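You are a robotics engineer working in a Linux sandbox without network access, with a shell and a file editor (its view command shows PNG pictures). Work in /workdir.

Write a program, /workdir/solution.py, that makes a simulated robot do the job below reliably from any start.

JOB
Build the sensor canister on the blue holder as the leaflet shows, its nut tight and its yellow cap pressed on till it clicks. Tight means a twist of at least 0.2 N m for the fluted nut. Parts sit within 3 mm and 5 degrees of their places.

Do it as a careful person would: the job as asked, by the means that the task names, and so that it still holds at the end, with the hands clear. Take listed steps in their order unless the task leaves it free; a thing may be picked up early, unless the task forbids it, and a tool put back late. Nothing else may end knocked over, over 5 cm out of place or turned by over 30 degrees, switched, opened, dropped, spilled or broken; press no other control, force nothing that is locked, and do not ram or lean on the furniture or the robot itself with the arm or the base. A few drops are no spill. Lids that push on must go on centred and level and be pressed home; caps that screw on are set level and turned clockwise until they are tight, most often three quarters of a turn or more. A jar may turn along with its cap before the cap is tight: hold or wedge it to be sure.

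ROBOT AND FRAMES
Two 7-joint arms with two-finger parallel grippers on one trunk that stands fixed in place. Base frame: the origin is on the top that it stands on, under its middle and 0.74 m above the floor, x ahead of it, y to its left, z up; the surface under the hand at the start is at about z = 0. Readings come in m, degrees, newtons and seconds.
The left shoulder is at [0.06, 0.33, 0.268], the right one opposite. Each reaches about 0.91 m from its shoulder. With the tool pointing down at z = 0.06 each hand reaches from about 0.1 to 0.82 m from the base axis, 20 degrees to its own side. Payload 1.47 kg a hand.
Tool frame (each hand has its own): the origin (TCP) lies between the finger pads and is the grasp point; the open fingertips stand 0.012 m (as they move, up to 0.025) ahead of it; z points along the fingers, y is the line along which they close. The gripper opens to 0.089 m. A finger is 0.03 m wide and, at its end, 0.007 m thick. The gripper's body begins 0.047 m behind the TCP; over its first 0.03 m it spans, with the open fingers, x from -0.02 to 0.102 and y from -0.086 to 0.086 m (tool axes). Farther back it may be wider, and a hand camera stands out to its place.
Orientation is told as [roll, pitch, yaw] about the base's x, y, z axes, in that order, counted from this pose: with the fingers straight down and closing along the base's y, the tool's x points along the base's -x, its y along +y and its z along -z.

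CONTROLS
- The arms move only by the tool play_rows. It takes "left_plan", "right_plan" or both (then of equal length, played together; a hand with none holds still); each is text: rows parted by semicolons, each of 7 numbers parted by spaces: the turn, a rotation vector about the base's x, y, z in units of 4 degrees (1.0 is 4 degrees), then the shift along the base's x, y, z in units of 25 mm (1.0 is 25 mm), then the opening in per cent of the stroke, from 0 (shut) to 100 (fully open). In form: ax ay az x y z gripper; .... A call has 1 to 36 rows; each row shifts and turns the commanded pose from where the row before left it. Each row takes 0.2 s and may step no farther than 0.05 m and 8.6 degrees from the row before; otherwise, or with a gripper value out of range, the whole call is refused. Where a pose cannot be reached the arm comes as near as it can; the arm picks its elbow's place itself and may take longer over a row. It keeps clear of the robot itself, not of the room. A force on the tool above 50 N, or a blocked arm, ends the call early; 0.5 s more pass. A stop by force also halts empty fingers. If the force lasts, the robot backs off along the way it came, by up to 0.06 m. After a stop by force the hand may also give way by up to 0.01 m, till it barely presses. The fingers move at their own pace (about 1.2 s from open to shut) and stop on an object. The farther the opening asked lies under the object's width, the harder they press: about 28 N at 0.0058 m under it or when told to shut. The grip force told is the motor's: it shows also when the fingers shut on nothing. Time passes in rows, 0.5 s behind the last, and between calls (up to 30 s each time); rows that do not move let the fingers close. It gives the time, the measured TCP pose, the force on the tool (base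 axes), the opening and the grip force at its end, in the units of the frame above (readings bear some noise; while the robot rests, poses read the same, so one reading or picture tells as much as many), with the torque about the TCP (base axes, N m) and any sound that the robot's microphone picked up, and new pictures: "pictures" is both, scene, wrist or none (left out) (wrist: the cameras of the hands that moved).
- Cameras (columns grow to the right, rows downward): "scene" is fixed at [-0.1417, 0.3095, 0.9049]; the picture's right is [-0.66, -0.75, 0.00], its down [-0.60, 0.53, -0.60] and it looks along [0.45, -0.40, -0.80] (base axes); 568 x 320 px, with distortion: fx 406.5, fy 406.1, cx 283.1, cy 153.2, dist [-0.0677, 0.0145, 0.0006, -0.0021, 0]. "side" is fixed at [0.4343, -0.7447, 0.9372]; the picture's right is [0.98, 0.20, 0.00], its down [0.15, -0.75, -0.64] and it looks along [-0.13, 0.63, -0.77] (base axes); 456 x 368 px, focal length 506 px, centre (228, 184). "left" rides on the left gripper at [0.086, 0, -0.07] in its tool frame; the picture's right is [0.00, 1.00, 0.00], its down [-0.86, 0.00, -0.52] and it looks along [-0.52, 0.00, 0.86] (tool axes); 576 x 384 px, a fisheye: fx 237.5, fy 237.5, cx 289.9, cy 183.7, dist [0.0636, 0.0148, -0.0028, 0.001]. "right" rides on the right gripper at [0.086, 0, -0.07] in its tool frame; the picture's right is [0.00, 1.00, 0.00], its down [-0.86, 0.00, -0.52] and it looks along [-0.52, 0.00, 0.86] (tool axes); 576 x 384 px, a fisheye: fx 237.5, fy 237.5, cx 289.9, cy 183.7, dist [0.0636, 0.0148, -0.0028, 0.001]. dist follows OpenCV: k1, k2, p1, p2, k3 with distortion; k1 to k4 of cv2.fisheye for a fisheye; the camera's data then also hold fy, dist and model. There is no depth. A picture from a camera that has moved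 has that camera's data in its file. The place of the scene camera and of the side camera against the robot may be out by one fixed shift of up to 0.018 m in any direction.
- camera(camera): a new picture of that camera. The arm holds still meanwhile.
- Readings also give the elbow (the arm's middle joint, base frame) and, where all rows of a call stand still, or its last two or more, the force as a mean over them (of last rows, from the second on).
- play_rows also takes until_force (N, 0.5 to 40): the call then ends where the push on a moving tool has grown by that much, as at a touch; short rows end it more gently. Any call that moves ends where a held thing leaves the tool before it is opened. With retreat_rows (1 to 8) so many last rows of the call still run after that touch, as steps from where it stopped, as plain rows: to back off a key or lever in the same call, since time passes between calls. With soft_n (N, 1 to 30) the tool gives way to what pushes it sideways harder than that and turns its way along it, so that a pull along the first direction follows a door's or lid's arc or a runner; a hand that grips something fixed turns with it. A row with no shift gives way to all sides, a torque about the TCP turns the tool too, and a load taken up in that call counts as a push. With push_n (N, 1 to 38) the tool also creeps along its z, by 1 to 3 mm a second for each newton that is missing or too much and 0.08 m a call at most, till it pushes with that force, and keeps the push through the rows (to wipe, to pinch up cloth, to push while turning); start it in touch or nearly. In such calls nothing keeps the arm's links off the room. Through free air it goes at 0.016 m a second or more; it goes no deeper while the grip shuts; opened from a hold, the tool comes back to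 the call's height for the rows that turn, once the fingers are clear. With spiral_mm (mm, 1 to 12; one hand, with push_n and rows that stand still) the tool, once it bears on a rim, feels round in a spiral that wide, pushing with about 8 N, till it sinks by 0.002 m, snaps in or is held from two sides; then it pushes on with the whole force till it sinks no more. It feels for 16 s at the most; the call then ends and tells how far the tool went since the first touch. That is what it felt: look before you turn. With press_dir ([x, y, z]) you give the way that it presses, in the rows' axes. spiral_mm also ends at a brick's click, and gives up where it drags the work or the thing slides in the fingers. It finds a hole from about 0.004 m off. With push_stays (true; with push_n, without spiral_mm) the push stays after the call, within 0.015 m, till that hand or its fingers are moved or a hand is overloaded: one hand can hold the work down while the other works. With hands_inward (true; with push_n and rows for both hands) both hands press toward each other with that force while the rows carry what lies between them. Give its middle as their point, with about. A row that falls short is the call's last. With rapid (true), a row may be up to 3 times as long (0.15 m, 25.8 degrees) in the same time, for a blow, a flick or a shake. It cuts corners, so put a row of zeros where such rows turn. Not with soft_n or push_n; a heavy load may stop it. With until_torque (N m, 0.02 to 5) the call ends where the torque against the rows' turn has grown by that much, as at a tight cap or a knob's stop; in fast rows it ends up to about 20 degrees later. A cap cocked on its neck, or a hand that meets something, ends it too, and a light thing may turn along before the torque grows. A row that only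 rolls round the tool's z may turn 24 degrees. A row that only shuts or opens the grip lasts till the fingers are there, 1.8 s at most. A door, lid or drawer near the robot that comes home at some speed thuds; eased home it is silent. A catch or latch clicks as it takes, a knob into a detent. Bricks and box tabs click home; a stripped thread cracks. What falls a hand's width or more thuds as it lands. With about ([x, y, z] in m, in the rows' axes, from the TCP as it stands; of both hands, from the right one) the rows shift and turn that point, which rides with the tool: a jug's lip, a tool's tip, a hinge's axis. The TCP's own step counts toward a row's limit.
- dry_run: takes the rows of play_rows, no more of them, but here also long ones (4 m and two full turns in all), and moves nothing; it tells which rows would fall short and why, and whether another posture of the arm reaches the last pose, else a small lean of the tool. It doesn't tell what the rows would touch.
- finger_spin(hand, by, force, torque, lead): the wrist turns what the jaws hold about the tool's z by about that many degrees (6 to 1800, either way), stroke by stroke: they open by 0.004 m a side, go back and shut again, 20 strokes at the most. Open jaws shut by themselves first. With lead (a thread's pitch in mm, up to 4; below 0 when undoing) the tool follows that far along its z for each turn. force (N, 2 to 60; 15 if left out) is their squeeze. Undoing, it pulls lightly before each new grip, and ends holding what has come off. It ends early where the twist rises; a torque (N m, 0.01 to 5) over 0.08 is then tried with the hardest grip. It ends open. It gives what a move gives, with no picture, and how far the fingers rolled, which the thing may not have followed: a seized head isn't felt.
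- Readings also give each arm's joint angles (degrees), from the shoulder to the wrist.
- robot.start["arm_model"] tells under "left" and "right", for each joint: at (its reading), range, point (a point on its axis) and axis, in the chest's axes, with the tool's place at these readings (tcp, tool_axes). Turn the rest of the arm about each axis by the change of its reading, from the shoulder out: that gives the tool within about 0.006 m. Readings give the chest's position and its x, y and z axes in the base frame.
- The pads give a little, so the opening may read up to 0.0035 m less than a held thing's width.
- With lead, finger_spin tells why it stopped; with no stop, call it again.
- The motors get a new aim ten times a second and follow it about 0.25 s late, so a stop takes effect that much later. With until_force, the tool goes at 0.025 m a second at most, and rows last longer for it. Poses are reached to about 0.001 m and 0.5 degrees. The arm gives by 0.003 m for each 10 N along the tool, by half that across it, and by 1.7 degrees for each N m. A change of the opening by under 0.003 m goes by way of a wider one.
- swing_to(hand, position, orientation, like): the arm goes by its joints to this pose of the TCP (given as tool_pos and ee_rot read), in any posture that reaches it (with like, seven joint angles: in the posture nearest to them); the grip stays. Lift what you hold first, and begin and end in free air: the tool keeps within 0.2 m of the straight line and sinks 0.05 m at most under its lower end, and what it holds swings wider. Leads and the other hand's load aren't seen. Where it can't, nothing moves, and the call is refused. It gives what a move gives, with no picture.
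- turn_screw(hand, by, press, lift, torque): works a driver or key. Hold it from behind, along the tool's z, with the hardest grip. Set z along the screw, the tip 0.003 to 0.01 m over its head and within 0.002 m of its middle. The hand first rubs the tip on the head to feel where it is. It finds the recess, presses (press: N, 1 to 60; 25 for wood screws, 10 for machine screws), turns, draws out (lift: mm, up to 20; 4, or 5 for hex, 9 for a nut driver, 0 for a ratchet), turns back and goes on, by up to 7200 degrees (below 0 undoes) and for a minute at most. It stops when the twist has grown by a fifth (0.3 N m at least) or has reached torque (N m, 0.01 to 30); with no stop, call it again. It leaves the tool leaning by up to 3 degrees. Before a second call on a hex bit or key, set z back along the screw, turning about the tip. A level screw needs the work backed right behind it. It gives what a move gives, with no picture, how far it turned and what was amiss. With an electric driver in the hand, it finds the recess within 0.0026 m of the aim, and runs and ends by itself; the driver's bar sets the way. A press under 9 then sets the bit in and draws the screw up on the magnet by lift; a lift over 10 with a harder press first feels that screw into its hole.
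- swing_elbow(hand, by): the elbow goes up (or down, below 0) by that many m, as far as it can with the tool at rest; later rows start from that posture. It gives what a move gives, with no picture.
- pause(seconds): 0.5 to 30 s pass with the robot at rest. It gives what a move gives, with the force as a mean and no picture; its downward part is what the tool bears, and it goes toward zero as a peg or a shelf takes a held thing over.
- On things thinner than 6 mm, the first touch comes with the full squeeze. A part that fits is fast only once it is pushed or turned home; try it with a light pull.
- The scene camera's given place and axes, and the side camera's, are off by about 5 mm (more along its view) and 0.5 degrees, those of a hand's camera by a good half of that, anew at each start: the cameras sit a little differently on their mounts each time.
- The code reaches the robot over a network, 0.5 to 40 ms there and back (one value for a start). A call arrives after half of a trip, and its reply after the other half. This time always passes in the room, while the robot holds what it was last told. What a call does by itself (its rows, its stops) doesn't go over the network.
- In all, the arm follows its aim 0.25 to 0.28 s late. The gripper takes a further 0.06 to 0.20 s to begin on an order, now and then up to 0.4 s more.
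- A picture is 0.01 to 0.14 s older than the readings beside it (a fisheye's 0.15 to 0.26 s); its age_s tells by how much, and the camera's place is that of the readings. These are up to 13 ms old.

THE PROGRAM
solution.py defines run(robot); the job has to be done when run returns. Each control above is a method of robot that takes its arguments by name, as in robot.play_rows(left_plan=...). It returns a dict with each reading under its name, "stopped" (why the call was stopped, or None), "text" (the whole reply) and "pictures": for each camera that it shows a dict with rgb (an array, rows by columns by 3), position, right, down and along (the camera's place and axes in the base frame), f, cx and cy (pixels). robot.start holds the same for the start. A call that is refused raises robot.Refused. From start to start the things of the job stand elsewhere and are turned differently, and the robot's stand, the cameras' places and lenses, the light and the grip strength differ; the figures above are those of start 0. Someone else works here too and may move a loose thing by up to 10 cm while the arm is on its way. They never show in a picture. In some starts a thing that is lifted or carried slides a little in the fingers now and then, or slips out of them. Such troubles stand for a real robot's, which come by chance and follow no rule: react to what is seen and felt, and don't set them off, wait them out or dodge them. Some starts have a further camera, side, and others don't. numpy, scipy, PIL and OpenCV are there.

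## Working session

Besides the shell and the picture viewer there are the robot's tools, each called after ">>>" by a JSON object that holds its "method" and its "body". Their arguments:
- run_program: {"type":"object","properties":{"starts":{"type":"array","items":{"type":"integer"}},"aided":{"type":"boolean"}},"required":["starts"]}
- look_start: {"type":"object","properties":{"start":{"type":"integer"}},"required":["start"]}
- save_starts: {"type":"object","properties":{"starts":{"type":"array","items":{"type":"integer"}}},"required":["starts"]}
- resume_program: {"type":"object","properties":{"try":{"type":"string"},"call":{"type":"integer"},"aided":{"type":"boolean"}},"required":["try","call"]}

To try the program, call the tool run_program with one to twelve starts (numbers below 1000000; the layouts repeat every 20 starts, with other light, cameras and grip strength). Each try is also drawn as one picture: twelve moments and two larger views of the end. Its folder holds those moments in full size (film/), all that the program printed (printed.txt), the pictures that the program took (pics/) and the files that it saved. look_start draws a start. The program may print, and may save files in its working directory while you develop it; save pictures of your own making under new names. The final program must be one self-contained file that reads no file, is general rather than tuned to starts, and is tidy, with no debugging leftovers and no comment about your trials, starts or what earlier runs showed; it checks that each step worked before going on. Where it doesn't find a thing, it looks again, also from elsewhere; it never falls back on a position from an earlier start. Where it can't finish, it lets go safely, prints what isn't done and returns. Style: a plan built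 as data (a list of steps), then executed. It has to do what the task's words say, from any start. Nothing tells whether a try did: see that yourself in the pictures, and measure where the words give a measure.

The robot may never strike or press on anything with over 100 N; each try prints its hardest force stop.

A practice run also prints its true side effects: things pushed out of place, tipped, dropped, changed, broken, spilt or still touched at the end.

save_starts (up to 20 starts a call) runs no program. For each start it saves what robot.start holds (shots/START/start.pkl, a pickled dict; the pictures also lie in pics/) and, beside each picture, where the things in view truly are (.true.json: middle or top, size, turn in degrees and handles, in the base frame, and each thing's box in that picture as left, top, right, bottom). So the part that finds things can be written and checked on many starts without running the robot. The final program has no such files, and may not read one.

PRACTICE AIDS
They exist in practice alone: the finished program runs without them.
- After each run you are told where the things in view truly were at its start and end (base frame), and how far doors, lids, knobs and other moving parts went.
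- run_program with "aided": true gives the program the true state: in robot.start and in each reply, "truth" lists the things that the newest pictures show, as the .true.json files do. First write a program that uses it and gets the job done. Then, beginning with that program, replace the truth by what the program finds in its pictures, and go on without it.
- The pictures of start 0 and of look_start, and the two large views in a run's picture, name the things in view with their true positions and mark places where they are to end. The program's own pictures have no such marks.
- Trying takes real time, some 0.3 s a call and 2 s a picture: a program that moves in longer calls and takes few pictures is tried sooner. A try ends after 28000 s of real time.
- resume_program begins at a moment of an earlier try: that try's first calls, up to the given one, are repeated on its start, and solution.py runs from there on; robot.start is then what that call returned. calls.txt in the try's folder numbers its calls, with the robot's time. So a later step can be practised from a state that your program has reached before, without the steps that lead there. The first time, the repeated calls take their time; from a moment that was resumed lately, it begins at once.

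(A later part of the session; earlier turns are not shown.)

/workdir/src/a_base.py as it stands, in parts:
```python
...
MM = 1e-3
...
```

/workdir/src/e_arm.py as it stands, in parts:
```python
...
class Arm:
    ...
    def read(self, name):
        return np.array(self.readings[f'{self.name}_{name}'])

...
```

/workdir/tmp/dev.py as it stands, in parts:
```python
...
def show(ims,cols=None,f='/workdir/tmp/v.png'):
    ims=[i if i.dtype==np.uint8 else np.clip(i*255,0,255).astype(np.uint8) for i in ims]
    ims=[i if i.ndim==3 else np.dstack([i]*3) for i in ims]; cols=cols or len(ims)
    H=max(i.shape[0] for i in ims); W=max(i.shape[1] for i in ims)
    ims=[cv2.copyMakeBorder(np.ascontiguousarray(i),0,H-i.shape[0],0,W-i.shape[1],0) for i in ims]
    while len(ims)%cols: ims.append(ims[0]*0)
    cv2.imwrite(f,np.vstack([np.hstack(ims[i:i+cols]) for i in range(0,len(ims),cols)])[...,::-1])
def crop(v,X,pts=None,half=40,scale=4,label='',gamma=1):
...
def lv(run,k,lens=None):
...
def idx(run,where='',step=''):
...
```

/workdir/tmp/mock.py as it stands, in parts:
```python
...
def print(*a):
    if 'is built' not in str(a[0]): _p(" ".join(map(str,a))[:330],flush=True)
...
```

>>> {"method": "run_program", "body": {"starts": [0,4,6,1,3,7,9,11], "aided": true}}

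```text
start 0: the program ran to its end; ended at 757 s after 329 calls; force stops 0; side effects: none; picture: runs/025_start0/film.png
truly, at the start (base frame, m): canister foot middle [0.249, 0.117, 0.079], turned -76.0 degrees; ballast disc middle [0.44, -0.097, 0.006], turned -13.0 degrees; ballast disc middle [0.373, 0.219, 0.006], turned 161.0 degrees; nylon spacer middle [0.302, -0.057, 0.005], turned 74.0 degrees; ring battery middle [0.353, 0.287, 0.007], turned 125.0 degrees; logger board middle [0.469, -0.036, 0.006], turned 18.0 degrees; force stave middle [0.392, -0.2, 0.054], turned -90.0 degrees; force stave middle [0.392, -0.255, 0.054], turned -90.0 degrees; force stave middle [0.392, -0.31, 0.054], turned -90.0 degrees; force stave middle [0.452, -0.2, 0.054], turned -90.0 degrees; force stave middle [0.452, -0.255, 0.054], turned -90.0 degrees; force stave middle [0.452, -0.31, 0.054], turned -90.0 degrees; canister lid middle [0.275, -0.156, 0.012], turned 41.0 degrees; fluted nut middle [0.295, 0.027, 0.008], turned 121.0 degrees; marker cap middle [0.22, -0.243, 0.008], turned -171.0 degrees; thread cap middle [0.307, -0.703, 0.112], turned -90.0 degrees
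truly, at the end (base frame, m): canister foot middle [0.357, -0.05, 0.085], turned -88.0 degrees; ballast disc middle [0.44, -0.097, 0.006], turned -13.0 degrees; ballast disc middle [0.373, 0.219, 0.006], turned 161.0 degrees; nylon spacer middle [0.302, -0.057, 0.005], turned 74.0 degrees; ring battery middle [0.353, 0.287, 0.007], turned 125.0 degrees; logger board middle [0.357, -0.05, 0.04], turned 13.0 degrees; force stave middle [0.392, -0.2, 0.054], turned -90.0 degrees; force stave middle [0.392, -0.255, 0.054], turned -90.0 degrees; force stave middle [0.392, -0.31, 0.054], turned -90.0 degrees; force stave middle [0.452, -0.2, 0.054], turned -90.0 degrees; force stave middle [0.452, -0.255, 0.054], turned -90.0 degrees; force stave middle [0.452, -0.31, 0.054], turned -90.0 degrees; canister lid middle [0.357, -0.05, 0.051], turned 170.0 degrees; fluted nut middle [0.357, -0.05, 0.149], turned 46.0 degrees; marker cap middle [0.357, -0.05, 0.165], turned -164.0 degrees; leaflet middle [0.617, -0.153, 0.133], turned -91.0 degrees
solution.py:1537: UserWarning: Gimbal lock detected. Setting third angle to zero since it is not possible to uniquely determine all angles.
  self.follow(arm, *way[:3])
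flip cap: the cap is no longer where it was
sim 757 spirals []
The canister is built.

start 4: the program ran to its end; ended at 750 s after 319 calls; force stops 0; side effects: none; picture: runs/025_start4/film.png
truly, at the start (base frame, m): canister foot middle [0.384, 0.285, 0.079], turned -74.0 degrees; ballast disc middle [0.094, 0.117, 0.006], turned 170.0 degrees; ballast disc middle [0.367, 0.068, 0.006], turned -42.0 degrees; nylon spacer middle [0.357, 0.134, 0.005], turned 160.0 degrees; ring battery middle [0.26, -0.077, 0.007], turned -148.0 degrees; logger board middle [0.22, 0.021, 0.006], turned 33.0 degrees; force stave middle [0.392, -0.2, 0.054], turned -90.0 degrees; force stave middle [0.392, -0.255, 0.054], turned -90.0 degrees; force stave middle [0.392, -0.31, 0.054], turned -90.0 degrees; force stave middle [0.452, -0.2, 0.054], turned -90.0 degrees; force stave middle [0.452, -0.255, 0.054], turned -90.0 degrees; force stave middle [0.452, -0.31, 0.054], turned -90.0 degrees; canister lid middle [0.436, -0.05, 0.012], turned 66.0 degrees; fluted nut middle [0.342, -0.158, 0.008], turned 136.0 degrees; marker cap middle [0.324, -0.342, 0.008], turned 147.0 degrees; leaflet middle [0.619, -0.111, 0.133], turned -91.0 degrees
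truly, at the end (base frame, m): canister foot middle [0.357, -0.05, 0.085], turned -92.0 degrees; ballast disc middle [0.094, 0.117, 0.006], turned 170.0 degrees; ballast disc middle [0.367, 0.068, 0.006], turned -42.0 degrees; nylon spacer middle [0.357, 0.134, 0.005], turned 160.0 degrees; ring battery middle [0.26, -0.077, 0.007], turned -148.0 degrees; logger board middle [0.357, -0.05, 0.04], turned 39.0 degrees; force stave middle [0.392, -0.2, 0.054], turned -90.0 degrees; force stave middle [0.392, -0.255, 0.054], turned -90.0 degrees; force stave middle [0.392, -0.31, 0.054], turned -90.0 degrees; force stave middle [0.452, -0.2, 0.054], turned -90.0 degrees; force stave middle [0.452, -0.255, 0.054], turned -90.0 degrees; force stave middle [0.452, -0.31, 0.054], turned -90.0 degrees; canister lid middle [0.357, -0.05, 0.051], turned 59.0 degrees; fluted nut middle [0.357, -0.05, 0.149], turned -7.0 degrees; marker cap middle [0.356, -0.05, 0.165], turned -101.0 degrees; leaflet middle [0.619, -0.111, 0.133], turned -91.0 degrees
solution.py:1537: UserWarning: Gimbal lock detected. Setting third angle to zero since it is not possible to uniquely determine all angles.
  self.follow(arm, *way[:3])
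sim 750 spirals []
The canister is built.

start 6: the program ran to its end; ended at 662 s after 291 calls; force stops 0; side effects: none; picture: runs/025_start6/film.png
truly, at the start (base frame, m): canister foot middle [0.206, 0.297, 0.079], turned 122.0 degrees; ballast disc middle [0.437, 0.003, 0.006], turned -79.0 degrees; ballast disc middle [0.292, 0.135, 0.006], turned 84.0 degrees; nylon spacer middle [0.395, 0.097, 0.005], turned 35.0 degrees; ring battery middle [0.445, -0.067, 0.007], turned 179.0 degrees; logger board middle [0.254, 0.047, 0.006], turned 65.0 degrees; force stave middle [0.392, -0.15, 0.054], turned -90.0 degrees; force stave middle [0.392, -0.205, 0.054], turned -90.0 degrees; force stave middle [0.392, -0.26, 0.054], turned -90.0 degrees; force stave middle [0.452, -0.15, 0.054], turned -90.0 degrees; force stave middle [0.452, -0.205, 0.054], turned -90.0 degrees; force stave middle [0.452, -0.26, 0.054], turned -90.0 degrees; canister lid middle [0.147, 0.001, 0.012], turned 95.0 degrees; fluted nut middle [0.229, -0.082, 0.008], turned 126.0 degrees; marker cap middle [0.461, -0.317, 0.008], turned 95.0 degrees; leaflet middle [0.599, -0.057, 0.133], turned -87.0 degrees
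truly, at the end (base frame, m): canister foot middle [0.357, 0.0, 0.085], turned 87.0 degrees; ballast disc middle [0.437, 0.003, 0.006], turned -79.0 degrees; ballast disc middle [0.292, 0.135, 0.006], turned 84.0 degrees; nylon spacer middle [0.395, 0.097, 0.005], turned 35.0 degrees; ring battery middle [0.445, -0.067, 0.007], turned 179.0 degrees; logger board middle [0.357, 0.0, 0.04], turned 28.0 degrees; force stave middle [0.392, -0.15, 0.054], turned -90.0 degrees; force stave middle [0.392, -0.205, 0.054], turned -90.0 degrees; force stave middle [0.392, -0.26, 0.054], turned -90.0 degrees; force stave middle [0.452, -0.15, 0.054], turned -90.0 degrees; force stave middle [0.452, -0.205, 0.054], turned -90.0 degrees; force stave middle [0.452, -0.26, 0.054], turned -90.0 degrees; canister lid middle [0.357, 0.0, 0.051], turned 66.0 degrees; fluted nut middle [0.357, 0.0, 0.149], turned -120.0 degrees; marker cap middle [0.357, 0.0, 0.165], turned -48.0 degrees; leaflet middle [0.599, -0.057, 0.133], turned -87.0 degrees
solution.py:1537: UserWarning: Gimbal lock detected. Setting third angle to zero since it is not possible to uniquely determine all angles.
  self.follow(arm, *way[:3])
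sim 662 spirals []
The canister is built.

start 1: the program ran to its end; ended at 541 s after 245 calls; force stops 0; side effects: none; picture: runs/025_start1/film.png
truly, at the start (base frame, m): canister foot middle [0.223, 0.166, 0.079], turned -102.0 degrees; ballast disc middle [0.418, 0.145, 0.006], turned -162.0 degrees; ballast disc middle [0.414, 0.051, 0.006], turned -145.0 degrees; nylon spacer middle [0.249, 0.041, 0.005], turned -154.0 degrees; ring battery middle [0.307, 0.169, 0.007], turned -68.0 degrees; logger board middle [0.273, -0.03, 0.006], turned 29.0 degrees; force stave middle [0.392, -0.15, 0.054], turned -90.0 degrees; force stave middle [0.392, -0.205, 0.054], turned -90.0 degrees; force stave middle [0.392, -0.26, 0.054], turned -90.0 degrees; force stave middle [0.452, -0.15, 0.054], turned -90.0 degrees; force stave middle [0.452, -0.205, 0.054], turned -90.0 degrees; force stave middle [0.452, -0.26, 0.054], turned -90.0 degrees; canister lid middle [0.288, -0.308, 0.012], turned 151.0 degrees; fluted nut middle [0.208, -0.33, 0.008], turned 18.0 degrees; marker cap middle [0.232, -0.217, 0.008], turned 7.0 degrees; tennis ball middle [0.35, -0.439, 0.037], turned -75.0 degrees
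truly, at the end (base frame, m): canister foot middle [0.357, 0.0, 0.085], turned -152.0 degrees; ballast disc middle [0.418, 0.145, 0.006], turned -162.0 degrees; ballast disc middle [0.414, 0.051, 0.006], turned -145.0 degrees; nylon spacer middle [0.249, 0.041, 0.005], turned -154.0 degrees; ring battery middle [0.307, 0.169, 0.007], turned -68.0 degrees; logger board middle [0.273, -0.03, 0.006], turned 29.0 degrees; force stave middle [0.343, -0.022, 0.068], turned -32.0 degrees; force stave middle [0.369, -0.023, 0.068], turned 29.0 degrees; force stave middle [0.371, 0.022, 0.068], turned 148.0 degrees; force stave middle [0.453, -0.09, 0.004], turned 65.0 degrees; force stave middle [0.459, -0.21, 0.055], turned -91.0 degrees; force stave middle [0.331, 0.0, 0.068], turned -92.0 degrees; canister lid middle [0.288, -0.308, 0.012], turned 151.0 degrees; fluted nut middle [0.208, -0.33, 0.008], turned 18.0 degrees; marker cap middle [0.232, -0.217, 0.008], turned 7.0 degrees; leaflet middle [0.619, 0.044, 0.133], turned -91.0 degrees
set the foot into the holder: the foot slipped out of the fingers
set stave 1, pads outward: the stave slipped out of the fingers
set stave 1, pads outward: the stave slipped out of the fingers
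set stave 5, pads outward: no hand can get at the stave
set stave 5, pads outward: no hand can get at the stave
set stave 5, pads outward: no hand can get at the stave
set stave 5, pads outward: no hand can get at the stave
set stave 5, pads outward: no hand can get at the stave
sim 534 spirals []
Not done: set stave 5, pads outward; set stave 6, pads outward; cap; stand clear

start 3: the program ran to its end; ended at 893 s after 360 calls; force stops 0; side effects: none; picture: runs/025_start3/film.png
truly, at the start (base frame, m): canister foot middle [0.415, 0.118, 0.079], turned -159.0 degrees; ballast disc middle [0.417, 0.0, 0.006], turned 49.0 degrees; ballast disc middle [0.279, 0.15, 0.006], turned 150.0 degrees; nylon spacer middle [0.419, -0.114, 0.005], turned 36.0 degrees; ring battery middle [0.349, 0.324, 0.007], turned -32.0 degrees; logger board middle [0.181, 0.033, 0.006], turned -18.0 degrees; force stave middle [0.392, -0.2, 0.054], turned -90.0 degrees; force stave middle [0.392, -0.255, 0.054], turned -90.0 degrees; force stave middle [0.392, -0.31, 0.054], turned -90.0 degrees; force stave middle [0.452, -0.2, 0.054], turned -90.0 degrees; force stave middle [0.452, -0.255, 0.054], turned -90.0 degrees; force stave middle [0.452, -0.31, 0.054], turned -90.0 degrees; canister lid middle [0.272, -0.394, 0.012], turned 141.0 degrees; fluted nut middle [0.085, -0.22, 0.008], turned -43.0 degrees; marker cap middle [0.192, -0.207, 0.008], turned -42.0 degrees; tennis ball middle [0.503, -0.421, 0.037], turned -82.0 degrees
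truly, at the end (base frame, m): canister foot middle [0.357, -0.05, 0.085], turned -90.0 degrees; ballast disc middle [0.417, 0.0, 0.006], turned 49.0 degrees; ballast disc middle [0.279, 0.15, 0.006], turned 150.0 degrees; nylon spacer middle [0.419, -0.114, 0.005], turned 36.0 degrees; ring battery middle [0.349, 0.324, 0.007], turned -32.0 degrees; logger board middle [0.181, 0.033, 0.006], turned -18.0 degrees; force stave middle [0.344, -0.072, 0.068], turned -30.0 degrees; force stave middle [0.37, -0.072, 0.068], turned 30.0 degrees; force stave middle [0.344, -0.027, 0.068], turned -150.0 degrees; force stave middle [0.383, -0.05, 0.068], turned 90.0 degrees; force stave middle [0.37, -0.027, 0.068], turned 151.0 degrees; force stave middle [0.331, -0.05, 0.068], turned -90.0 degrees; canister lid middle [0.272, -0.394, 0.012], turned 141.0 degrees; fluted nut middle [0.085, -0.22, 0.008], turned -43.0 degrees; marker cap middle [0.357, -0.05, 0.164], turned -111.0 degrees; thread cap middle [0.307, -0.703, 0.112], turned -90.0 degrees
set the foot into the holder: the foot slipped out of the fingers
set the foot into the holder: the foot is no longer where it was
set the foot into the holder: the foot is no longer where it was
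set stave 1, pads outward: the stave slipped out of the fingers
set stave 1, pads outward: the stave slipped out of the fingers
cap: the cap slipped out of the fingers
sim 893 spirals ['tave', 'tave', 'tave', 'tave']
The canister is built.

start 7: the program crashed; ended at 349 s after 163 calls; force stops 0; side effects: none; picture: runs/025_start7/film.png
truly, at the start (base frame, m): canister foot middle [0.46, -0.134, 0.079], turned 178.0 degrees; ballast disc middle [0.292, -0.118, 0.006], turned 80.0 degrees; ballast disc middle [0.364, -0.296, 0.006], turned -177.0 degrees; nylon spacer middle [0.362, -0.09, 0.005], turned 95.0 degrees; ring battery middle [0.228, -0.053, 0.007], turned -154.0 degrees; logger board middle [0.118, -0.016, 0.006], turned -145.0 degrees; force stave middle [0.56, -0.288, 0.054], turned -45.0 degrees; force stave middle [0.599, -0.327, 0.054], turned -45.0 degrees; force stave middle [0.638, -0.366, 0.054], turned -45.0 degrees; force stave middle [0.602, -0.246, 0.054], turned -45.0 degrees; force stave middle [0.641, -0.285, 0.054], turned -45.0 degrees; force stave middle [0.68, -0.324, 0.054], turned -45.0 degrees; canister lid middle [0.468, -0.479, 0.012], turned 54.0 degrees; fluted nut middle [0.483, -0.319, 0.008], turned -108.0 degrees; marker cap middle [0.586, -0.458, 0.008], turned -34.0 degrees; leaflet middle [0.636, -0.045, 0.133], turned -49.0 degrees
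truly, at the end (base frame, m): canister foot middle [0.429, -0.207, 0.085], turned -164.0 degrees; ballast disc middle [0.292, -0.118, 0.006], turned 80.0 degrees; ballast disc middle [0.364, -0.296, 0.006], turned -177.0 degrees; nylon spacer middle [0.362, -0.09, 0.005], turned 95.0 degrees; ring battery middle [0.228, -0.053, 0.007], turned -154.0 degrees; logger board middle [0.118, -0.016, 0.006], turned -145.0 degrees; force stave middle [0.437, -0.232, 0.068], turned 16.0 degrees; force stave middle [0.423, -0.182, 0.068], turned -164.0 degrees; force stave middle [0.412, -0.226, 0.068], turned -44.0 degrees; force stave middle [0.404, -0.201, 0.068], turned -104.0 degrees; force stave middle [0.637, -0.288, 0.054], turned -45.0 degrees; force stave middle [0.711, -0.285, 0.004], turned 69.0 degrees; canister lid middle [0.468, -0.479, 0.012], turned 54.0 degrees; fluted nut middle [0.483, -0.319, 0.008], turned -108.0 degrees; marker cap middle [0.586, -0.458, 0.008], turned -34.0 degrees; tennis ball middle [0.783, -0.384, 0.037], turned -40.0 degrees
set the foot into the holder: the foot slipped out of the fingers
set stave 1, pads outward: the stave slipped out of the fingers
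set stave 1, pads outward: the stave slipped out of the fingers
Traceback (most recent call last):
  File "solution.py", line 2058, in run
    _run0(robot)
    ~~~~~^^^^^^^
  File "solution.py", line 1930, in run
    if not job.carry_out(step):
           ~~~~~~~~~~~~~^^^^^^
  File "solution.py", line 2012, in _carry
    ok = _carry0(self, step)
  File "solution.py", line 1889, in carry_out
    step.action(self, *step.arguments)
    ~~~~~~~~~~~^^^^^^^^^^^^^^^^^^^^^^^
  File "solution.py", line 1977, in _step
    try: return step.action(job, *a)
                ~~~~~~~~~~~^^^^^^^^^
  File "solution.py", line 1830, in set_stave
    arm, outside = self.take(stave, grasp), seat @ Pose.upright(0.004, 0)
                   ~~~~~~~~~^^^^^^^^^^^^^^
  File "solution.py", line 2038, in _take2
    arm = _take1(self, part, grasp)
  File "solution.py", line 2005, in _take
    return _take0(self, part, grasp)
  File "solution.py", line 1663, in take
    self.pilot.approach(arm, grasp.tool, grasp.opening)
    ~~~~~~~~~~~~~~~~~~~^^^^^^^^^^^^^^^^^^^^^^^^^^^^^^^^
  File "solution.py", line 1531, in approach
    if self.sweep(arm, joints, arm.chain.solve(raised(goal, tool.p[2]), final), space, NOTHING) is not None:
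       ~~~~~~~~~~^^^^^^^^^^^^^^^^^^^^^^^^^^^^^^^^^^^^^^^^^^^^^^^^^^^^^^^^^^^^^^^^^^^^^^^^^^^^^^
  File "solution.py", line 1466, in sweep
    count = int(np.abs((last - first) * (2, 2, 1, 2, 1, 1, 0.5)).max() / 4) + 2
                        ~~~~~^~~~~~~
TypeError: unsupported operand type(s) for -: 'NoneType' and 'float'

start 9: the program ran to its end; ended at 617 s after 266 calls; force stops 0; side effects: none; picture: runs/025_start9/film.png
truly, at the start (base frame, m): canister foot middle [0.162, 0.047, 0.079], turned 105.0 degrees; ballast disc middle [0.365, -0.108, 0.006], turned -130.0 degrees; ballast disc middle [0.12, -0.096, 0.006], turned -114.0 degrees; nylon spacer middle [0.392, 0.01, 0.005], turned 114.0 degrees; ring battery middle [0.301, 0.062, 0.007], turned -72.0 degrees; logger board middle [0.223, -0.085, 0.006], turned -132.0 degrees; force stave middle [0.342, -0.25, 0.054], turned -90.0 degrees; force stave middle [0.342, -0.305, 0.054], turned -90.0 degrees; force stave middle [0.342, -0.36, 0.054], turned -90.0 degrees; force stave middle [0.402, -0.25, 0.054], turned -90.0 degrees; force stave middle [0.402, -0.305, 0.054], turned -90.0 degrees; force stave middle [0.402, -0.36, 0.054], turned -90.0 degrees; canister lid middle [0.228, -0.26, 0.012], turned -172.0 degrees; fluted nut middle [0.195, -0.152, 0.008], turned 167.0 degrees; marker cap middle [0.452, -0.213, 0.008], turned -62.0 degrees; leaflet middle [0.586, -0.1, 0.133], turned -90.0 degrees
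truly, at the end (base frame, m): canister foot middle [0.307, -0.1, 0.085], turned 90.0 degrees; ballast disc middle [0.365, -0.108, 0.006], turned -130.0 degrees; ballast disc middle [0.12, -0.096, 0.006], turned -114.0 degrees; nylon spacer middle [0.392, 0.01, 0.005], turned 114.0 degrees; ring battery middle [0.301, 0.062, 0.007], turned -72.0 degrees; logger board middle [0.223, -0.085, 0.006], turned -132.0 degrees; force stave middle [0.294, -0.078, 0.068], turned -150.0 degrees; force stave middle [0.32, -0.077, 0.068], turned 150.0 degrees; force stave middle [0.294, -0.123, 0.068], turned -30.0 degrees; force stave middle [0.374, -0.189, 0.004], turned 81.0 degrees; force stave middle [0.281, -0.1, 0.068], turned -90.0 degrees; force stave middle [0.067, 0.121, 0.004], turned -95.0 degrees; canister lid middle [0.228, -0.26, 0.012], turned -172.0 degrees; fluted nut middle [0.195, -0.152, 0.008], turned 167.0 degrees; marker cap middle [0.452, -0.213, 0.008], turned -62.0 degrees
set the foot into the holder: the foot slipped out of the fingers
set stave 1, pads outward: the stave slipped out of the fingers
set stave 1, pads outward: the stave slipped out of the fingers
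set stave 5, pads outward: the stave is no longer where it was
set stave 5, pads outward: no hand can get at the stave
set stave 5, pads outward: the stave is no longer where it was
set stave 5, pads outward: no hand can get at the stave
set stave 5, pads outward: the right arm was stopped on its way
sim 616 spirals ['tave', 'tave']
Not done: set stave 5, pads outward; set stave 6, pads outward; cap; stand clear

start 11: the program ran to its end; ended at 1193 s after 431 calls; force stops 0; side effects: none; picture: runs/025_start11/film.png
truly, at the start (base frame, m): canister foot middle [0.328, -0.197, 0.079], turned -132.0 degrees; ballast disc middle [0.209, -0.119, 0.006], turned 171.0 degrees; ballast disc middle [0.097, -0.169, 0.006], turned -142.0 degrees; nylon spacer middle [0.425, -0.309, 0.005], turned 0.0 degrees; ring battery middle [0.349, -0.117, 0.007], turned -145.0 degrees; logger board middle [0.413, -0.091, 0.006], turned 30.0 degrees; force stave middle [0.56, -0.288, 0.054], turned -45.0 degrees; force stave middle [0.599, -0.327, 0.054], turned -45.0 degrees; force stave middle [0.638, -0.366, 0.054], turned -45.0 degrees; force stave middle [0.602, -0.246, 0.054], turned -45.0 degrees; force stave middle [0.641, -0.285, 0.054], turned -45.0 degrees; force stave middle [0.68, -0.324, 0.054], turned -45.0 degrees; canister lid middle [0.452, -0.462, 0.012], turned -57.0 degrees; fluted nut middle [0.487, -0.566, 0.008], turned 42.0 degrees; marker cap middle [0.457, -0.351, 0.008], turned -131.0 degrees; leaflet middle [0.546, 0.03, 0.133], turned -42.0 degrees
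truly, at the end (base frame, m): canister foot middle [0.429, -0.207, 0.085], turned -103.0 degrees; ballast disc middle [0.194, -0.113, 0.006], turned 179.0 degrees; ballast disc middle [0.097, -0.169, 0.006], turned -142.0 degrees; nylon spacer middle [0.425, -0.309, 0.005], turned 0.0 degrees; ring battery middle [0.349, -0.117, 0.007], turned -145.0 degrees; logger board middle [0.413, -0.091, 0.006], turned 30.0 degrees; force stave middle [0.437, -0.232, 0.068], turned 17.0 degrees; force stave middle [0.422, -0.182, 0.068], turned -163.0 degrees; force stave middle [0.412, -0.226, 0.068], turned -43.0 degrees; force stave middle [0.404, -0.201, 0.068], turned -103.0 degrees; force stave middle [0.455, -0.213, 0.068], turned 76.0 degrees; force stave middle [0.447, -0.188, 0.068], turned 137.0 degrees; canister lid middle [0.452, -0.462, 0.012], turned -57.0 degrees; fluted nut middle [0.487, -0.566, 0.008], turned 42.0 degrees; marker cap middle [0.43, -0.207, 0.164], turned -131.0 degrees; leaflet middle [0.546, 0.03, 0.133], turned -42.0 degrees
set the foot into the holder: the foot slipped out of the fingers
set the foot into the holder: the foot is not to be found
set the foot into the holder: the foot is no longer where it was
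set stave 1, pads outward: the stave slipped out of the fingers
set stave 1, pads outward: the stave slipped out of the fingers
set stave 5, pads outward: the right arm was stopped on its way
set stave 5, pads outward: the right arm was stopped on its way
set stave 6, pads outward: the stave slipped out of the fingers
cap: the cap slipped out of the fingers
sim 1193 spirals ['tave', 'tave', 'tave']
The canister is built.
```

```bash
cd /workdir; for s in 1 7 9; do echo "--- $s"; grep -E "^(==|!!)|STRAYS|FOUND|DROP|GRASP|REFUSED|stopped" runs/025_start$s/log.txt | sed -n '/stave 5/,$p' | cut -c1-230 | head -32; done
```

```text
--- 1
== set stave 5, pads outward cpu 95
   STRAYS stave reach 280 cpu 6 8
   FOUND stave  s 0.84 452.6 -90.1 2.9 lean 89.0 x -0.01 0.01 1.00 z 0.90 -0.43 0.02 [('force stave', '0.4 0.1 1.1', 90, 65.0)]
   FOUND stave  s 0.84 452.6 -90.1 3.0 lean 89.0 x -0.01 0.01 1.00 z 0.90 -0.43 0.02 [('force stave', '0.4 0.1 1.0', 90, 65.0)]
   STRAYS stave reach 65 cpu 4 4
   FOUND stave  s 0.85 452.8 -90.1 3.8 lean 89.5 x -0.00 -0.02 1.00 z -0.91 0.42 0.01 [('force stave', '0.2 0.1 0.2', 90, 65.0)]
   FOUND stave  s 0.85 452.8 -90.1 3.8 lean 89.4 x 0.00 -0.02 1.00 z -0.91 0.42 0.01 [('force stave', '0.2 0.1 0.2', 90, 65.0)]
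!! Trouble('no hand can get at the stave')
== set stave 5, pads outward cpu 107
   STRAYS stave reach 280 cpu 6 8
   FOUND stave  s 0.86 452.8 -90.0 2.5 lean 89.8 x 0.01 0.00 1.00 z -0.91 0.42 0.00 [('force stave', '0.2 -0.0 1.5', 90, 65.0)]
   FOUND stave  s 0.86 452.8 -90.0 2.5 lean 89.8 x 0.01 0.01 1.00 z -0.91 0.42 0.00 [('force stave', '0.2 -0.0 1.5', 90, 65.0)]
   STRAYS stave reach 65 cpu 2 4
   FOUND stave  s 0.85 452.7 -90.0 3.7 lean 90.1 x 0.04 0.08 1.00 z 0.91 -0.42 -0.00 [('force stave', '0.3 -0.0 0.3', 90, 65.0)]
   FOUND stave  s 0.85 452.7 -90.0 3.7 lean 90.0 x 0.04 0.08 1.00 z 0.91 -0.42 -0.00 [('force stave', '0.3 -0.0 0.3', 90, 65.0)]
!! Trouble('no hand can get at the stave')
== set stave 5, pads outward cpu 118
   STRAYS stave reach 280 cpu 6 8
   FOUND stave  s 0.83 452.9 -90.0 2.4 lean 89.3 x 0.02 0.00 1.00 z -0.91 0.42 0.01 [('force stave', '0.1 0.0 1.6', 90, 65.0)]
   FOUND stave  s 0.83 452.9 -90.0 2.5 lean 89.3 x 0.01 -0.00 1.00 z -0.91 0.42 0.01 [('force stave', '0.1 0.0 1.5', 90, 65.0)]
   STRAYS stave reach 65 cpu 3 4
   FOUND stave  s 0.85 453.0 -89.9 3.6 lean 90.3 x 0.04 0.07 1.00 z 0.91 -0.41 -0.00 [('force stave', '-0.0 -0.1 0.4', 90, 65.0)]
   FOUND stave  s 0.85 453.0 -89.9 3.6 lean 90.3 x 0.04 0.08 1.00 z 0.91 -0.41 -0.00 [('force stave', '-0.0 -0.1 0.4', 90, 65.0)]
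!! Trouble('no hand can get at the stave')
== set stave 5, pads outward cpu 130
   STRAYS stave reach 280 cpu 7 8
   FOUND stave  s 0.83 452.8 -90.0 2.3 lean 89.7 x 0.02 0.05 1.00 z 0.91 -0.42 0.00 [('force stave', '0.2 -0.0 1.7', 90, 65.0)]
   FOUND stave  s 0.83 452.8 -89.9 2.2 lean 89.8 x 0.01 0.04 1.00 z 0.91 -0.42 0.00 [('force stave', '0.2 -0.1 1.8', 90, 65.0)]
   STRAYS stave reach 65 cpu 3 4
   FOUND stave  s 0.85 452.7 -89.9 3.8 lean 89.5 x -0.02 -0.02 1.00 z 0.91 -0.42 0.01 [('force stave', '0.3 -0.1 0.2', 90, 65.0)]
   FOUND stave  s 0.85 452.7 -89.9 3.8 lean 89.5 x -0.02 -0.02 1.00 z 0.91 -0.42 0.01 [('force stave', '0.3 -0.1 0.2', 90, 65.0)]
!! Trouble('no hand can get at the stave')
--- 7
== set stave 5, pads outward cpu 69
   STRAYS stave reach 280 cpu 8 5
   FOUND stave racked s 0.15 640.8 -284.8 54.0 lean 0.0 x -0.71 -0.71 0.00 z 0.00 0.00 1.00 [('force stave', '-3.8 -3.2 -0.0', 7, -45.0)]
   FOUND stave  s 0.75 637.1 -288.4 53.5 lean 7.8 x -0.69 -0.71 -0.14 z -0.10 -0.10 0.99 [('force stave', '-0.1 0.4 0.5', 7, -45.0)]
   GRASP stave right tilt -30 open 36 at 640.8 -284.8 54.0 lean 0
!! TypeError("unsupported operand type(s) for -: 'NoneType' and 'float'")
--- 9
== set stave 5, pads outward cpu 74
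   STRAYS stave reach 280 cpu 6 8
   FOUND stave  s 0.85 495.9 -341.2 2.7 lean 89.5 x 0.01 0.02 1.00 z -0.98 0.19 0.01 [('force stave', '0.1 0.2 1.3', 90, -101.0)]
   FOUND stave  s 0.85 495.9 -341.2 2.7 lean 89.5 x 0.01 0.03 1.00 z -0.98 0.19 0.01 [('force stave', '0.1 0.2 1.3', 90, -101.0)]
   STRAYS stave reach 65 cpu 5 4
   FOUND stave  s 0.85 496.1 -341.1 3.8 lean 90.3 x 0.02 0.08 1.00 z 0.98 -0.18 -0.00 [('force stave', '-0.1 0.1 0.2', 90, -101.0)]
   FOUND stave  s 0.85 496.1 -341.1 3.8 lean 90.3 x 0.02 0.07 1.00 z 0.98 -0.19 -0.00 [('force stave', '-0.1 0.1 0.2', 90, -101.0)]
   GRASP stave right tilt -8 open 35 at 496.1 -341.1 3.8 lean 90
   GRASP stave left tilt -30 open 36 at 200.0 80.0 50.0 lean 0
!! Trouble('the stave is no longer where it was')
== set stave 5, pads outward cpu 91
   STRAYS stave reach 280 cpu 5 4
   FOUND stave  s 0.84 374.1 -188.9 3.3 lean 89.7 x 0.00 -0.01 1.00 z -0.99 0.15 0.01 [('force stave', '-0.1 -0.1 0.7', 90, 81.0)]
   FOUND stave  s 0.84 374.1 -188.9 3.3 lean 89.8 x 0.00 -0.01 1.00 z -0.99 0.15 0.00 [('force stave', '-0.1 -0.1 0.7', 90, 81.0)]
   STRAYS stave reach 65 cpu 4 4
   FOUND stave  s 0.87 374.0 -188.9 4.0 lean 90.0 x 0.01 0.05 1.00 z 0.99 -0.15 -0.00 [('force stave', '-0.0 -0.1 0.0', 90, 81.0)]
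   FOUND stave  s 0.86 374.0 -188.9 4.0 lean 90.0 x 0.01 0.06 1.00 z 0.99 -0.15 -0.00 [('force stave', '0.0 -0.1 -0.0', 90, 81.0)]
!! Trouble('no hand can get at the stave')
== set stave 5, pads outward cpu 102
   STRAYS stave reach 280 cpu 5 8
   FOUND stave  s 0.84 148.2 84.6 3.1 lean 90.7 x 0.01 -0.07 1.00 z 1.00 -0.08 -0.01 [('force stave', '-0.2 0.4 0.9', 90, -95.0)]
   FOUND stave  s 0.84 148.2 84.6 3.1 lean 90.7 x 0.01 -0.07 1.00 z 1.00 -0.08 -0.01 [('force stave', '-0.2 0.4 0.9', 90, -95.0)]
   STRAYS stave reach 65 cpu 3 4
   FOUND stave  s 0.85 148.0 84.7 3.7 lean 90.3 x -0.01 -0.03 1.00 z -1.00 0.08 -0.00 [('force stave', '0.0 0.3 0.3', 90, -95.0)]
   FOUND stave  s 0.85 148.0 84.7 3.7 lean 90.3 x -0.01 -0.03 1.00 z -1.00 0.08 -0.00 [('force stave', '0.0 0.3 0.3', 90, -95.0)]
   GRASP stave left tilt 0 open 35 at 148.0 84.7 3.7 lean 90
!! Trouble('the stave is no longer where it was')
== set stave 5, pads outward cpu 113
   STRAYS stave reach 280 cpu 6 5
   FOUND stave  s 0.84 373.8 -188.7 2.9 lean 90.4 x 0.00 0.07 1.00 z -0.99 0.15 -0.01 [('force stave', '0.2 -0.3 1.1', 90, 81.0)]
   FOUND stave  s 0.84 373.8 -188.7 2.9 lean 90.4 x 0.00 0.06 1.00 z -0.99 0.15 -0.01 [('force stave', '0.2 -0.3 1.1', 90, 81.0)]
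   STRAYS stave reach 65 cpu 3 4
```

```bash
cd /workdir && grep -n -A14 "GRASP stave right tilt -8 open 35 at 496" runs/025_start9/log.txt | cut -c1-250; echo ...; grep -n -A9 "GRASP stave left tilt 0 open 35 at 148" runs/025_start9/log.txt | cut -c1-250; echo ...; grep -B3 "stopped on its way" runs/025_start9/log.txt runs/025_start11/log.txt -h | cut -c1-420
```

```text
222:   GRASP stave right tilt -8 open 35 at 496.1 -341.1 3.8 lean 90
223-#171 t401.8 w952 r stand_up/_take2/take/approach p 475.5 -337.6 132.1 err -0.7 -0.2 -0.6 | 0.1 -0.1 0.1 F 0.2 0.1 1.1 Tz 0.00 gap 34.8 J -2 -2 1 137 0 46 9
224-#172 t403.3 w954 r stand_up/_take2/take/approach/move p 474.0 -336.8 220.1 err -2.2 0.6 0.1 | 0.2 -0.1 0.1 F -0.9 0.5 -0.2 Tz 0.01 gap 34.8 J -2 -10 1 129 0 61 9
225-#173 t407.5 w959 r stand_up/_take2/take/approach/swing p 452.3 -332.6 220.1 err -0.2 0.3 0.1 | -0.1 -0.1 -0.1 F 0.5 -0.2 -0.1 Tz -0.01 gap 34.8 J 2 -20 -2 141 -3 52 -167
226-#174 t408.2 w963 r stand_up/_take2/take p 452.3 -332.7 220.1 err -0.2 0.2 0.1 | -0.1 -0.1 -0.2 F -0.4 -0.2 0.9 Tz 0.00 gap 34.8 J 2 -20 -2 141 -3 52 -167
227-    presence stand_up/_take2/take/sight 0.96
228-#175 t410.4 w966 r stand_up/_take2/take/move p 451.4 -332.3 55.8 err -0.9 1.0 0.9 | -0.1 -0.1 -0.1 F -0.5 0.1 0.1 Tz -0.02 gap 34.8 J 2 1 -3 152 -5 19 -165
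229-#176 t411.1 w969 r stand_up/_take2/take p 451.4 -332.3 56.1 err -0.9 1.0 1.2 | -0.1 -0.1 -0.1 F -0.3 0.0 -0.3 Tz -0.01 gap 34.8 J 2 1 -3 152 -5 19 -165
230-    presence stand_up/_take2/take/sight 0.99
231-#177 t413.8 w972 r stand_up/_take2/take/feel p 452.6 -333.1 27.8 err -0.0 -0.0 0.2 | -0.1 -0.1 -0.0 F 0.0 0.1 -1.3 Tz 0.01 gap 34.8 J 2 7 -3 152 -5 13 -165
232-#178 t415.1 w975 r stand_up/_take2/take/shut_on/set_fingers p 452.6 -333.1 27.7 err -0.0 -0.0 0.1 | -0.1 -0.1 -0.0 F 0.2 0.8 0.3 Tz -0.03 gap 20.8 J 2 7 -3 152 -5 13 -165
233-#179 t418.9 w982 r stand_up/put_down/reach/approach/move p 452.3 -333.8 219.2 err -0.3 -0.7 -0.8 | -0.1 -0.1 -0.0 F -0.1 -0.5 0.0 Tz 0.02 gap 20.8 J 3 -20 -3 141 -3 51 -167
234-#180 t420.9 w984 r stand_up/put_down/reach/approach/swing p 223.3 78.2 250.4 err -0.3 -0.0 0.4 | -0.1 -0.0 -0.1 F -0.3 -0.5 -0.5 Tz 0.02 gap 20.8 J 38 32 3 95 52 117 -139
235-#181 t422.6 w986 r stand_up/put_down/reach/move p 223.5 78.5 108.3 err -0.1 0.3 -1.1 | -0.0 -0.0 -0.3 F 0.0 0.0 0.1 Tz 0.03 gap 20.8 J 40 48 3 93 48 108 -150
236-#182 t425.0 w988 r stand_up/put_down/lower/feel p 223.4 78.7 94.2 err -0.2 0.5 2.8 | 0.1 0.3 -0.2 F -0.5 -0.1 4.4 Tz 0.00 gap 20.8 J 40 50 3 92 48 107 -151
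...
298:   GRASP stave left tilt 0 open 35 at 148.0 84.7 3.7 lean 90
299-#226 t527.7 w1126 r stand_up/_take2/take/approach/make_way/move p 108.9 87.2 218.6 err 0.5 -0.6 -1.4 | -0.1 -0.1 -0.1 F 0.5 0.7 0.2 Tz 0.00 gap 88.9 J 82 -9 1 128 0 61 -92
300-#227 t530.4 w1128 r stand_up/_take2/take/approach/make_way/swing p 319.6 -400.1 300.1 err -1.1 -0.3 0.1 | 0.2 0.1 -0.0 F 0.1 -0.9 0.1 Tz -0.02 gap 88.9 J -15 -42 -0 140 -0 82 0
301-#228 t532.8 w1130 l stand_up/_take2/take/approach/swing p 188.4 81.4 220.4 err -0.5 -0.1 0.4 | 0.1 -0.1 0.1 F -0.4 0.6 0.0 Tz -0.02 gap 35.4 J 60 -39 2 152 1 67 57
302-#229 t533.6 w1133 l stand_up/_take2/take p 188.9 81.7 220.4 err 0.0 0.2 0.4 | 0.0 0.0 0.2 F 0.2 1.0 0.6 Tz 0.02 gap 35.4 J 60 -39 2 152 1 67 57
303-    presence stand_up/_take2/take/sight 0.97
304-#230 t535.7 w1135 l stand_up/_take2/take/move p 188.9 82.5 52.2 err -0.1 1.1 -0.3 | 0.0 0.1 -0.1 F 0.0 -0.5 1.2 Tz -0.03 gap 35.4 J 58 -15 5 167 3 28 56
305-#231 t536.4 w1137 l stand_up/_take2/take p 189.0 82.2 52.4 err -0.0 0.8 -0.1 | 0.0 -0.0 -0.1 F -0.6 0.2 -0.8 Tz 0.02 gap 35.4 J 58 -15 5 167 3 28 56
306-    presence stand_up/_take2/take/sight 0.03
307-!! Trouble('the stave is no longer where it was')
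...
REFUSED stand_up/loose_parts/search/inspect/looks_at/reach/approach/swing it found no way there; nothing moved
#260 t609.4 w1239 r stand_up/loose_parts/search/inspect/looks_at/reach/approach/swing p 168.3 119.1 240.0 err 60.8 1.2 20.0 | 0.2 0.3 64.7 F -0.1 0.2 0.6 Tz 0.00 gap 88.9 J 75 -2 2 117 0 65 16
#261 t615.9 w1241 r stand_up/loose_parts/search/inspect/looks_at/reach/approach/swing p 141.5 119.5 231.9 err 34.0 1.6 11.9 | 0.1 0.2 37.7 F 0.1 0.2 1.0 Tz -0.01 gap 88.9 J 75 -2 4 119 0 63 46 right hand out of reach, approached as far as the arm can: row 7 (row 7: the arm would meet the other arm; short by 0.005 m and 5.0 degrees)
!! Trouble('the right arm was stopped on its way')
--
   FOUND stave  s 0.79 702.0 -262.4 12.8 lean 79.4 x -0.14 -0.16 -0.98 z -0.94 -0.29 0.18 [('force stave', '0.0 0.4 -0.8', 100, 108.0)]
#279 t875.4 w2417 r stand_up/loose_parts/search/inspect/looks_at/reach/approach/swing p 663.9 -274.3 220.2 err 0.2 -0.0 0.2 | 0.0 -0.1 -0.0 F -0.3 0.7 1.0 Tz -0.02 gap 89.0 J 7 27 -2 82 1 71 167
#280 t877.1 w2419 r stand_up/loose_parts/search/inspect/looks_at/reach/move p 669.1 -277.9 106.8 err 5.4 -3.6 14.0 | -1.1 -1.1 -0.1 F 2.8 -2.6 15.5 Tz 0.01 gap 86.9 J 8 34 -4 91 1 54 168
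!! Trouble('the right arm was stopped on its way')
```

```bash
cd /workdir && for s in 3 11; do echo "--- $s"; grep -E "^(==|!!)|STRAYS|FOUND|DROP|GRASP|REFUSED|presence|held" runs/025_start$s/log.txt | sed -n '/set the foot/,/stave 1/p' | cut -c1-200 | head -50; done
```

```text
--- 3
== set the foot into the holder cpu 22
   GRASP foot left tilt 0 open 22 at 414.8 118.3 18.0 lean 0
    presence set_foot/_take2/take/sight 0.87
   DROP foot
!! Slip('the foot slipped out of the fingers')
== set the foot into the holder cpu 23
   STRAYS foot reach 280 cpu 61 1
   FOUND foot  s 0.36 371.0 232.0 22.0 lean 99.5 x 0.05 -0.16 -0.99 z -0.24 0.96 -0.16 [('canister foot', '-2.0 1.0 5.0', 97, -165.0)]
   STRAYS foot reach 94 cpu 48 2
   FOUND foot  s 0.36 371.6 234.1 30.3 lean 94.3 x 0.03 -0.07 -1.00 z -0.23 0.97 -0.08 [('canister foot', '-2.6 -1.1 -3.3', 97, -165.0)]
   FOUND foot  s 0.33 417.9 249.5 32.5 lean 90.7 x -0.01 -0.00 -1.00 z 0.97 0.26 -0.01 [('canister foot', '-48.9 -16.5 -5.5', 97, -165.0)]
   GRASP foot left tilt 0 open 22 at 385.4 175.4 34.9 lean 94
    presence set_foot/stand_up/_take2/take/sight 0.43
!! Trouble('the foot is no longer where it was')
== set the foot into the holder cpu 135
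   STRAYS foot reach 280 cpu 62 1
   FOUND foot  s 0.35 367.1 231.3 25.8 lean 98.1 x 0.07 -0.13 -0.99 z -0.30 0.94 -0.14 [('canister foot', '1.9 1.7 1.2', 97, -165.0)]
   STRAYS foot reach 94 cpu 47 1
   FOUND foot  s 0.30 371.9 234.7 31.2 lean 93.5 x 0.07 -0.05 -1.00 z -0.22 0.97 -0.06 [('canister foot', '-2.9 -1.7 -4.2', 97, -165.0)]
   GRASP foot right tilt 0 open 22 at 385.5 175.9 35.0 lean 94
    presence set_foot/stand_up/_take2/take/sight 0.46
   GRASP foot right tilt 0 open 22 at 200.0 -120.0 18.0 lean 0
    presence set_foot/_take2/take/sight 0.42
!! Trouble('the foot is no longer where it was')
== set the foot into the holder cpu 253
   STRAYS foot reach 280 cpu 62 1
   FOUND foot  s 0.74 185.4 -121.6 78.2 lean 0.2 x 0.55 0.83 -0.00 z 0.00 0.00 1.00 [('canister foot', '-0.4 -0.4 0.8', 0, -94.0)]
   STRAYS foot reach 94 cpu 12 1
   FOUND foot  s 0.80 185.3 -121.7 78.3 lean 0.0 x 0.57 0.82 -0.00 z -0.00 0.00 1.00 [('canister foot', '-0.3 -0.3 0.7', 0, -94.0)]
   GRASP foot right tilt 0 open 22 at 185.4 -121.8 17.8 lean 0
    presence set_foot/_take2/take/sight 0.99
   held canister foot truth-belief (tool axes) -0.4 -0.1 -0.6 tilt 0 yaw -90.0 60.1
    presence set_foot/confirm/seen_in 0.97
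== set stave 1, pads outward cpu 330
--- 11
== set the foot into the holder cpu 21
   GRASP foot left tilt 0 open 22 at 327.5 -197.3 18.0 lean 0
    presence set_foot/_take2/take/sight 0.97
   DROP foot
!! Slip('the foot slipped out of the fingers')
== set the foot into the holder cpu 22
   STRAYS foot reach 280 cpu 60 1
   FOUND foot  s 0.50 234.9 -119.7 23.7 lean 100.2 x 0.14 -0.11 -0.98 z -0.85 0.50 -0.18 [('canister foot', '0.1 -0.3 -0.7', 101, -121.0)]
   STRAYS foot reach 94 cpu 46 0
   STRAYS foot reach 625 cpu 130 1
   FOUND foot  s 0.61 235.2 -121.1 23.0 lean 101.5 x 0.17 -0.10 -0.98 z -0.86 0.47 -0.20 [('canister foot', '-0.2 1.1 -0.0', 101, -121.0)]
   STRAYS foot reach 94 cpu 48 0
   STRAYS foot reach 625 cpu 135 0
!! Trouble('the foot is not to be found')
== set the foot into the holder cpu 446
   STRAYS foot reach 625 cpu 127 1
   FOUND foot  s 0.59 235.4 -119.9 23.7 lean 101.0 x -0.17 -0.60 -0.78 z -0.85 0.50 -0.19 [('canister foot', '-0.4 -0.1 -0.7', 101, -121.0)]
   STRAYS foot reach 94 cpu 44 0
   STRAYS foot reach 625 cpu 131 1
   FOUND foot  s 0.54 236.6 -114.6 25.5 lean 98.6 x 0.12 -0.10 -0.99 z -0.85 0.51 -0.15 [('canister foot', '-1.6 -5.4 -2.5', 101, -121.0)]
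   STRAYS foot reach 94 cpu 46 1
   FOUND foot  s 0.33 235.7 -120.3 21.0 lean 103.1 x 0.17 -0.15 -0.97 z -0.84 0.49 -0.23 [('canister foot', '-0.7 0.3 2.0', 101, -121.0)]
   GRASP foot right tilt -16 open 16 at 286.7 -149.9 34.8 lean 103
    presence set_foot/stand_up/_take2/take/sight 0.54
   GRASP foot right tilt 0 open 22 at 320.0 -360.0 18.0 lean 0
    presence set_foot/_take2/take/sight 0.28
!! Trouble('the foot is no longer where it was')
== set the foot into the holder cpu 803
   STRAYS foot reach 280 cpu 47 1
   FOUND foot  s 0.77 305.6 -331.2 78.3 lean 0.1 x 0.99 0.14 -0.00 z 0.00 0.00 1.00 [('canister foot', '0.4 0.2 0.7', 0, -142.0)]
   STRAYS foot reach 94 cpu 10 1
   FOUND foot  s 0.84 305.4 -331.0 78.6 lean 0.1 x 0.99 0.13 -0.00 z 0.00 0.00 1.00 [('canister foot', '0.6 0.0 0.4', 0, -142.0)]
   GRASP foot right tilt 0 open 22 at 305.4 -331.2 18.1 lean 0
    presence set_foot/_take2/take/sight 0.98
   held canister foot truth-belief (tool axes) -0.3 -0.1 0.4 tilt 0 yaw -104.0 45.1
    presence set_foot/confirm/seen_in 0.97
== set stave 1, pads outward cpu 866
```

```bash
cd /workdir && sed -n 236,243p runs/025_start9/log.txt | cut -c1-200; grep -B7 "REFUSED" runs/025_start9/log.txt | cut -c1-200 | tail -8; cat > tmp/t5.py <<'E'
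exec(open('/workdir/tmp/dev.py').read())
ims=[]
for run,c in (('025_start3',(369,233,27)),('025_start11',(235,-120,23))):
    ks=idx(run,'looks_at','foot'); print(ks)
    for k in ks[:6]:
        v=lv(run,k); ims.append(crop(v,np.array(c)*MM+0,half=130,scale=1.1,label=str(k)))
show(ims,6)
E
python tmp/t5.py
```

```text
#182 t425.0 w988 r stand_up/put_down/lower/feel p 223.4 78.7 94.2 err -0.2 0.5 2.8 | 0.1 0.3 -0.2 F -0.5 -0.1 4.4 Tz 0.00 gap 20.8 J 40 50 3 92 48 107 -151
#183 t426.6 w990 r stand_up/put_down/release/set_fingers p 223.4 78.7 94.2 err -0.2 0.5 2.8 | 0.1 0.3 -0.2 F 0.2 0.4 0.0 Tz -0.03 gap 34.5 J 40 50 3 92 48 107 -151
#184 t428.3 w993 r stand_up/put_down/move p 222.9 78.9 219.9 err -0.7 0.7 -0.1 | 0.2 -0.0 -0.1 F -0.9 -0.8 0.5 Tz -0.02 gap 34.5 J 38 35 3 95 51 115 -142
   GRASP stave left tilt -30 open 36 at 200.0 80.0 50.0 lean 0
#185 t429.9 w996 l _take2/take/approach p 400.0 329.7 299.9 err -0.1 -0.4 -0.1 | 0.0 -0.2 0.1 F -1.1 0.7 -0.1 Tz -0.02 gap 35.4 J 0 -27 -0 131 -0 76 0
#186 t433.8 w1000 r _take2/take/approach/make_way/swing p 387.7 -418.1 299.4 err -0.6 -0.2 -0.6 | 0.0 0.1 0.1 F 0.1 -0.4 -1.7 Tz -0.02 gap 34.5 J -14 -27 -0 131 -0 76 0
#187 t435.9 w1001 l _take2/take/approach/swing p 199.7 75.7 219.3 err -0.3 -0.2 -0.7 | 0.1 -0.3 -0.1 F -0.8 0.0 -0.4 Tz 0.01 gap 35.4 J 68 -10 2 129 -10 90 -18
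#188 t436.6 w1004 l _take2/take p 200.2 76.0 219.5 err 0.2 0.1 -0.5 | 0.0 -0.2 0.1 F 0.0 0.0 0.2 Tz 0.03 gap 35.4 J 68 -11 2 129 -10 90 -18
#256 t604.7 w1220 r stand_up/loose_parts/search/looks_at/reach/approach/swing p 168.1 50.3 239.8 err -0.1 0.1 -0.2 | 0.2 0.1 0.1 F -0.4 0.4 0.4 Tz 0.02 gap 88.9 J 70 -15 4 130 1 64 133
#257 t605.4 w1223 r stand_up/loose_parts/search/looks_at p 168.0 50.3 239.8 err -0.2 0.1 -0.2 | 0.2 0.1 0.2 F 0.8 0.0 -0.1 Tz 0.04 gap 88.9 J 70 -15 4 130 1 64 133
#258 t608.7 w1227 r stand_up/loose_parts/search/looks_at/reach/approach/swing p 168.3 119.3 239.9 err 0.1 -0.2 -0.1 | -0.0 0.4 0.1 F 0.7 0.3 -0.4 Tz 0.01 gap 88.9 J 75 -2 2 117 0 65 16
#259 t609.4 w1229 r stand_up/loose_parts/search/looks_at p 168.3 119.1 240.0 err 0.1 -0.4 0.0 | -0.0 0.4 -0.0 F -0.1 0.2 0.6 Tz 0.00 gap 88.9 J 75 -2 2 117 0 65 16
   STRAYS stave reach 280 cpu 4 4
   FOUND stave  s 0.83 67.7 121.1 3.4 lean 90.1 x 0.00 0.02 1.00 z 1.00 -0.08 -0.00 [('force stave', '-0.7 -0.1 0.6', 90, -95.0)]
   FOUND stave  s 0.83 67.7 121.1 3.4 lean 90.1 x 0.00 0.02 1.00 z 1.00 -0.08 -0.00 [('force stave', '-0.7 -0.1 0.6', 90, -95.0)]
REFUSED stand_up/loose_parts/search/inspect/looks_at/reach/approach/swing it found no way there; nothing moved
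[33, 35, 37, 40, 44, 48, 55, 57, 59, 62, 66, 70, 89, 91, 93, 96, 100, 104]
[33, 36, 38, 41, 45, 49, 65, 69, 73, 101, 105, 109, 125, 129, 133, 151, 153, 155, 158, 162, 166]
```

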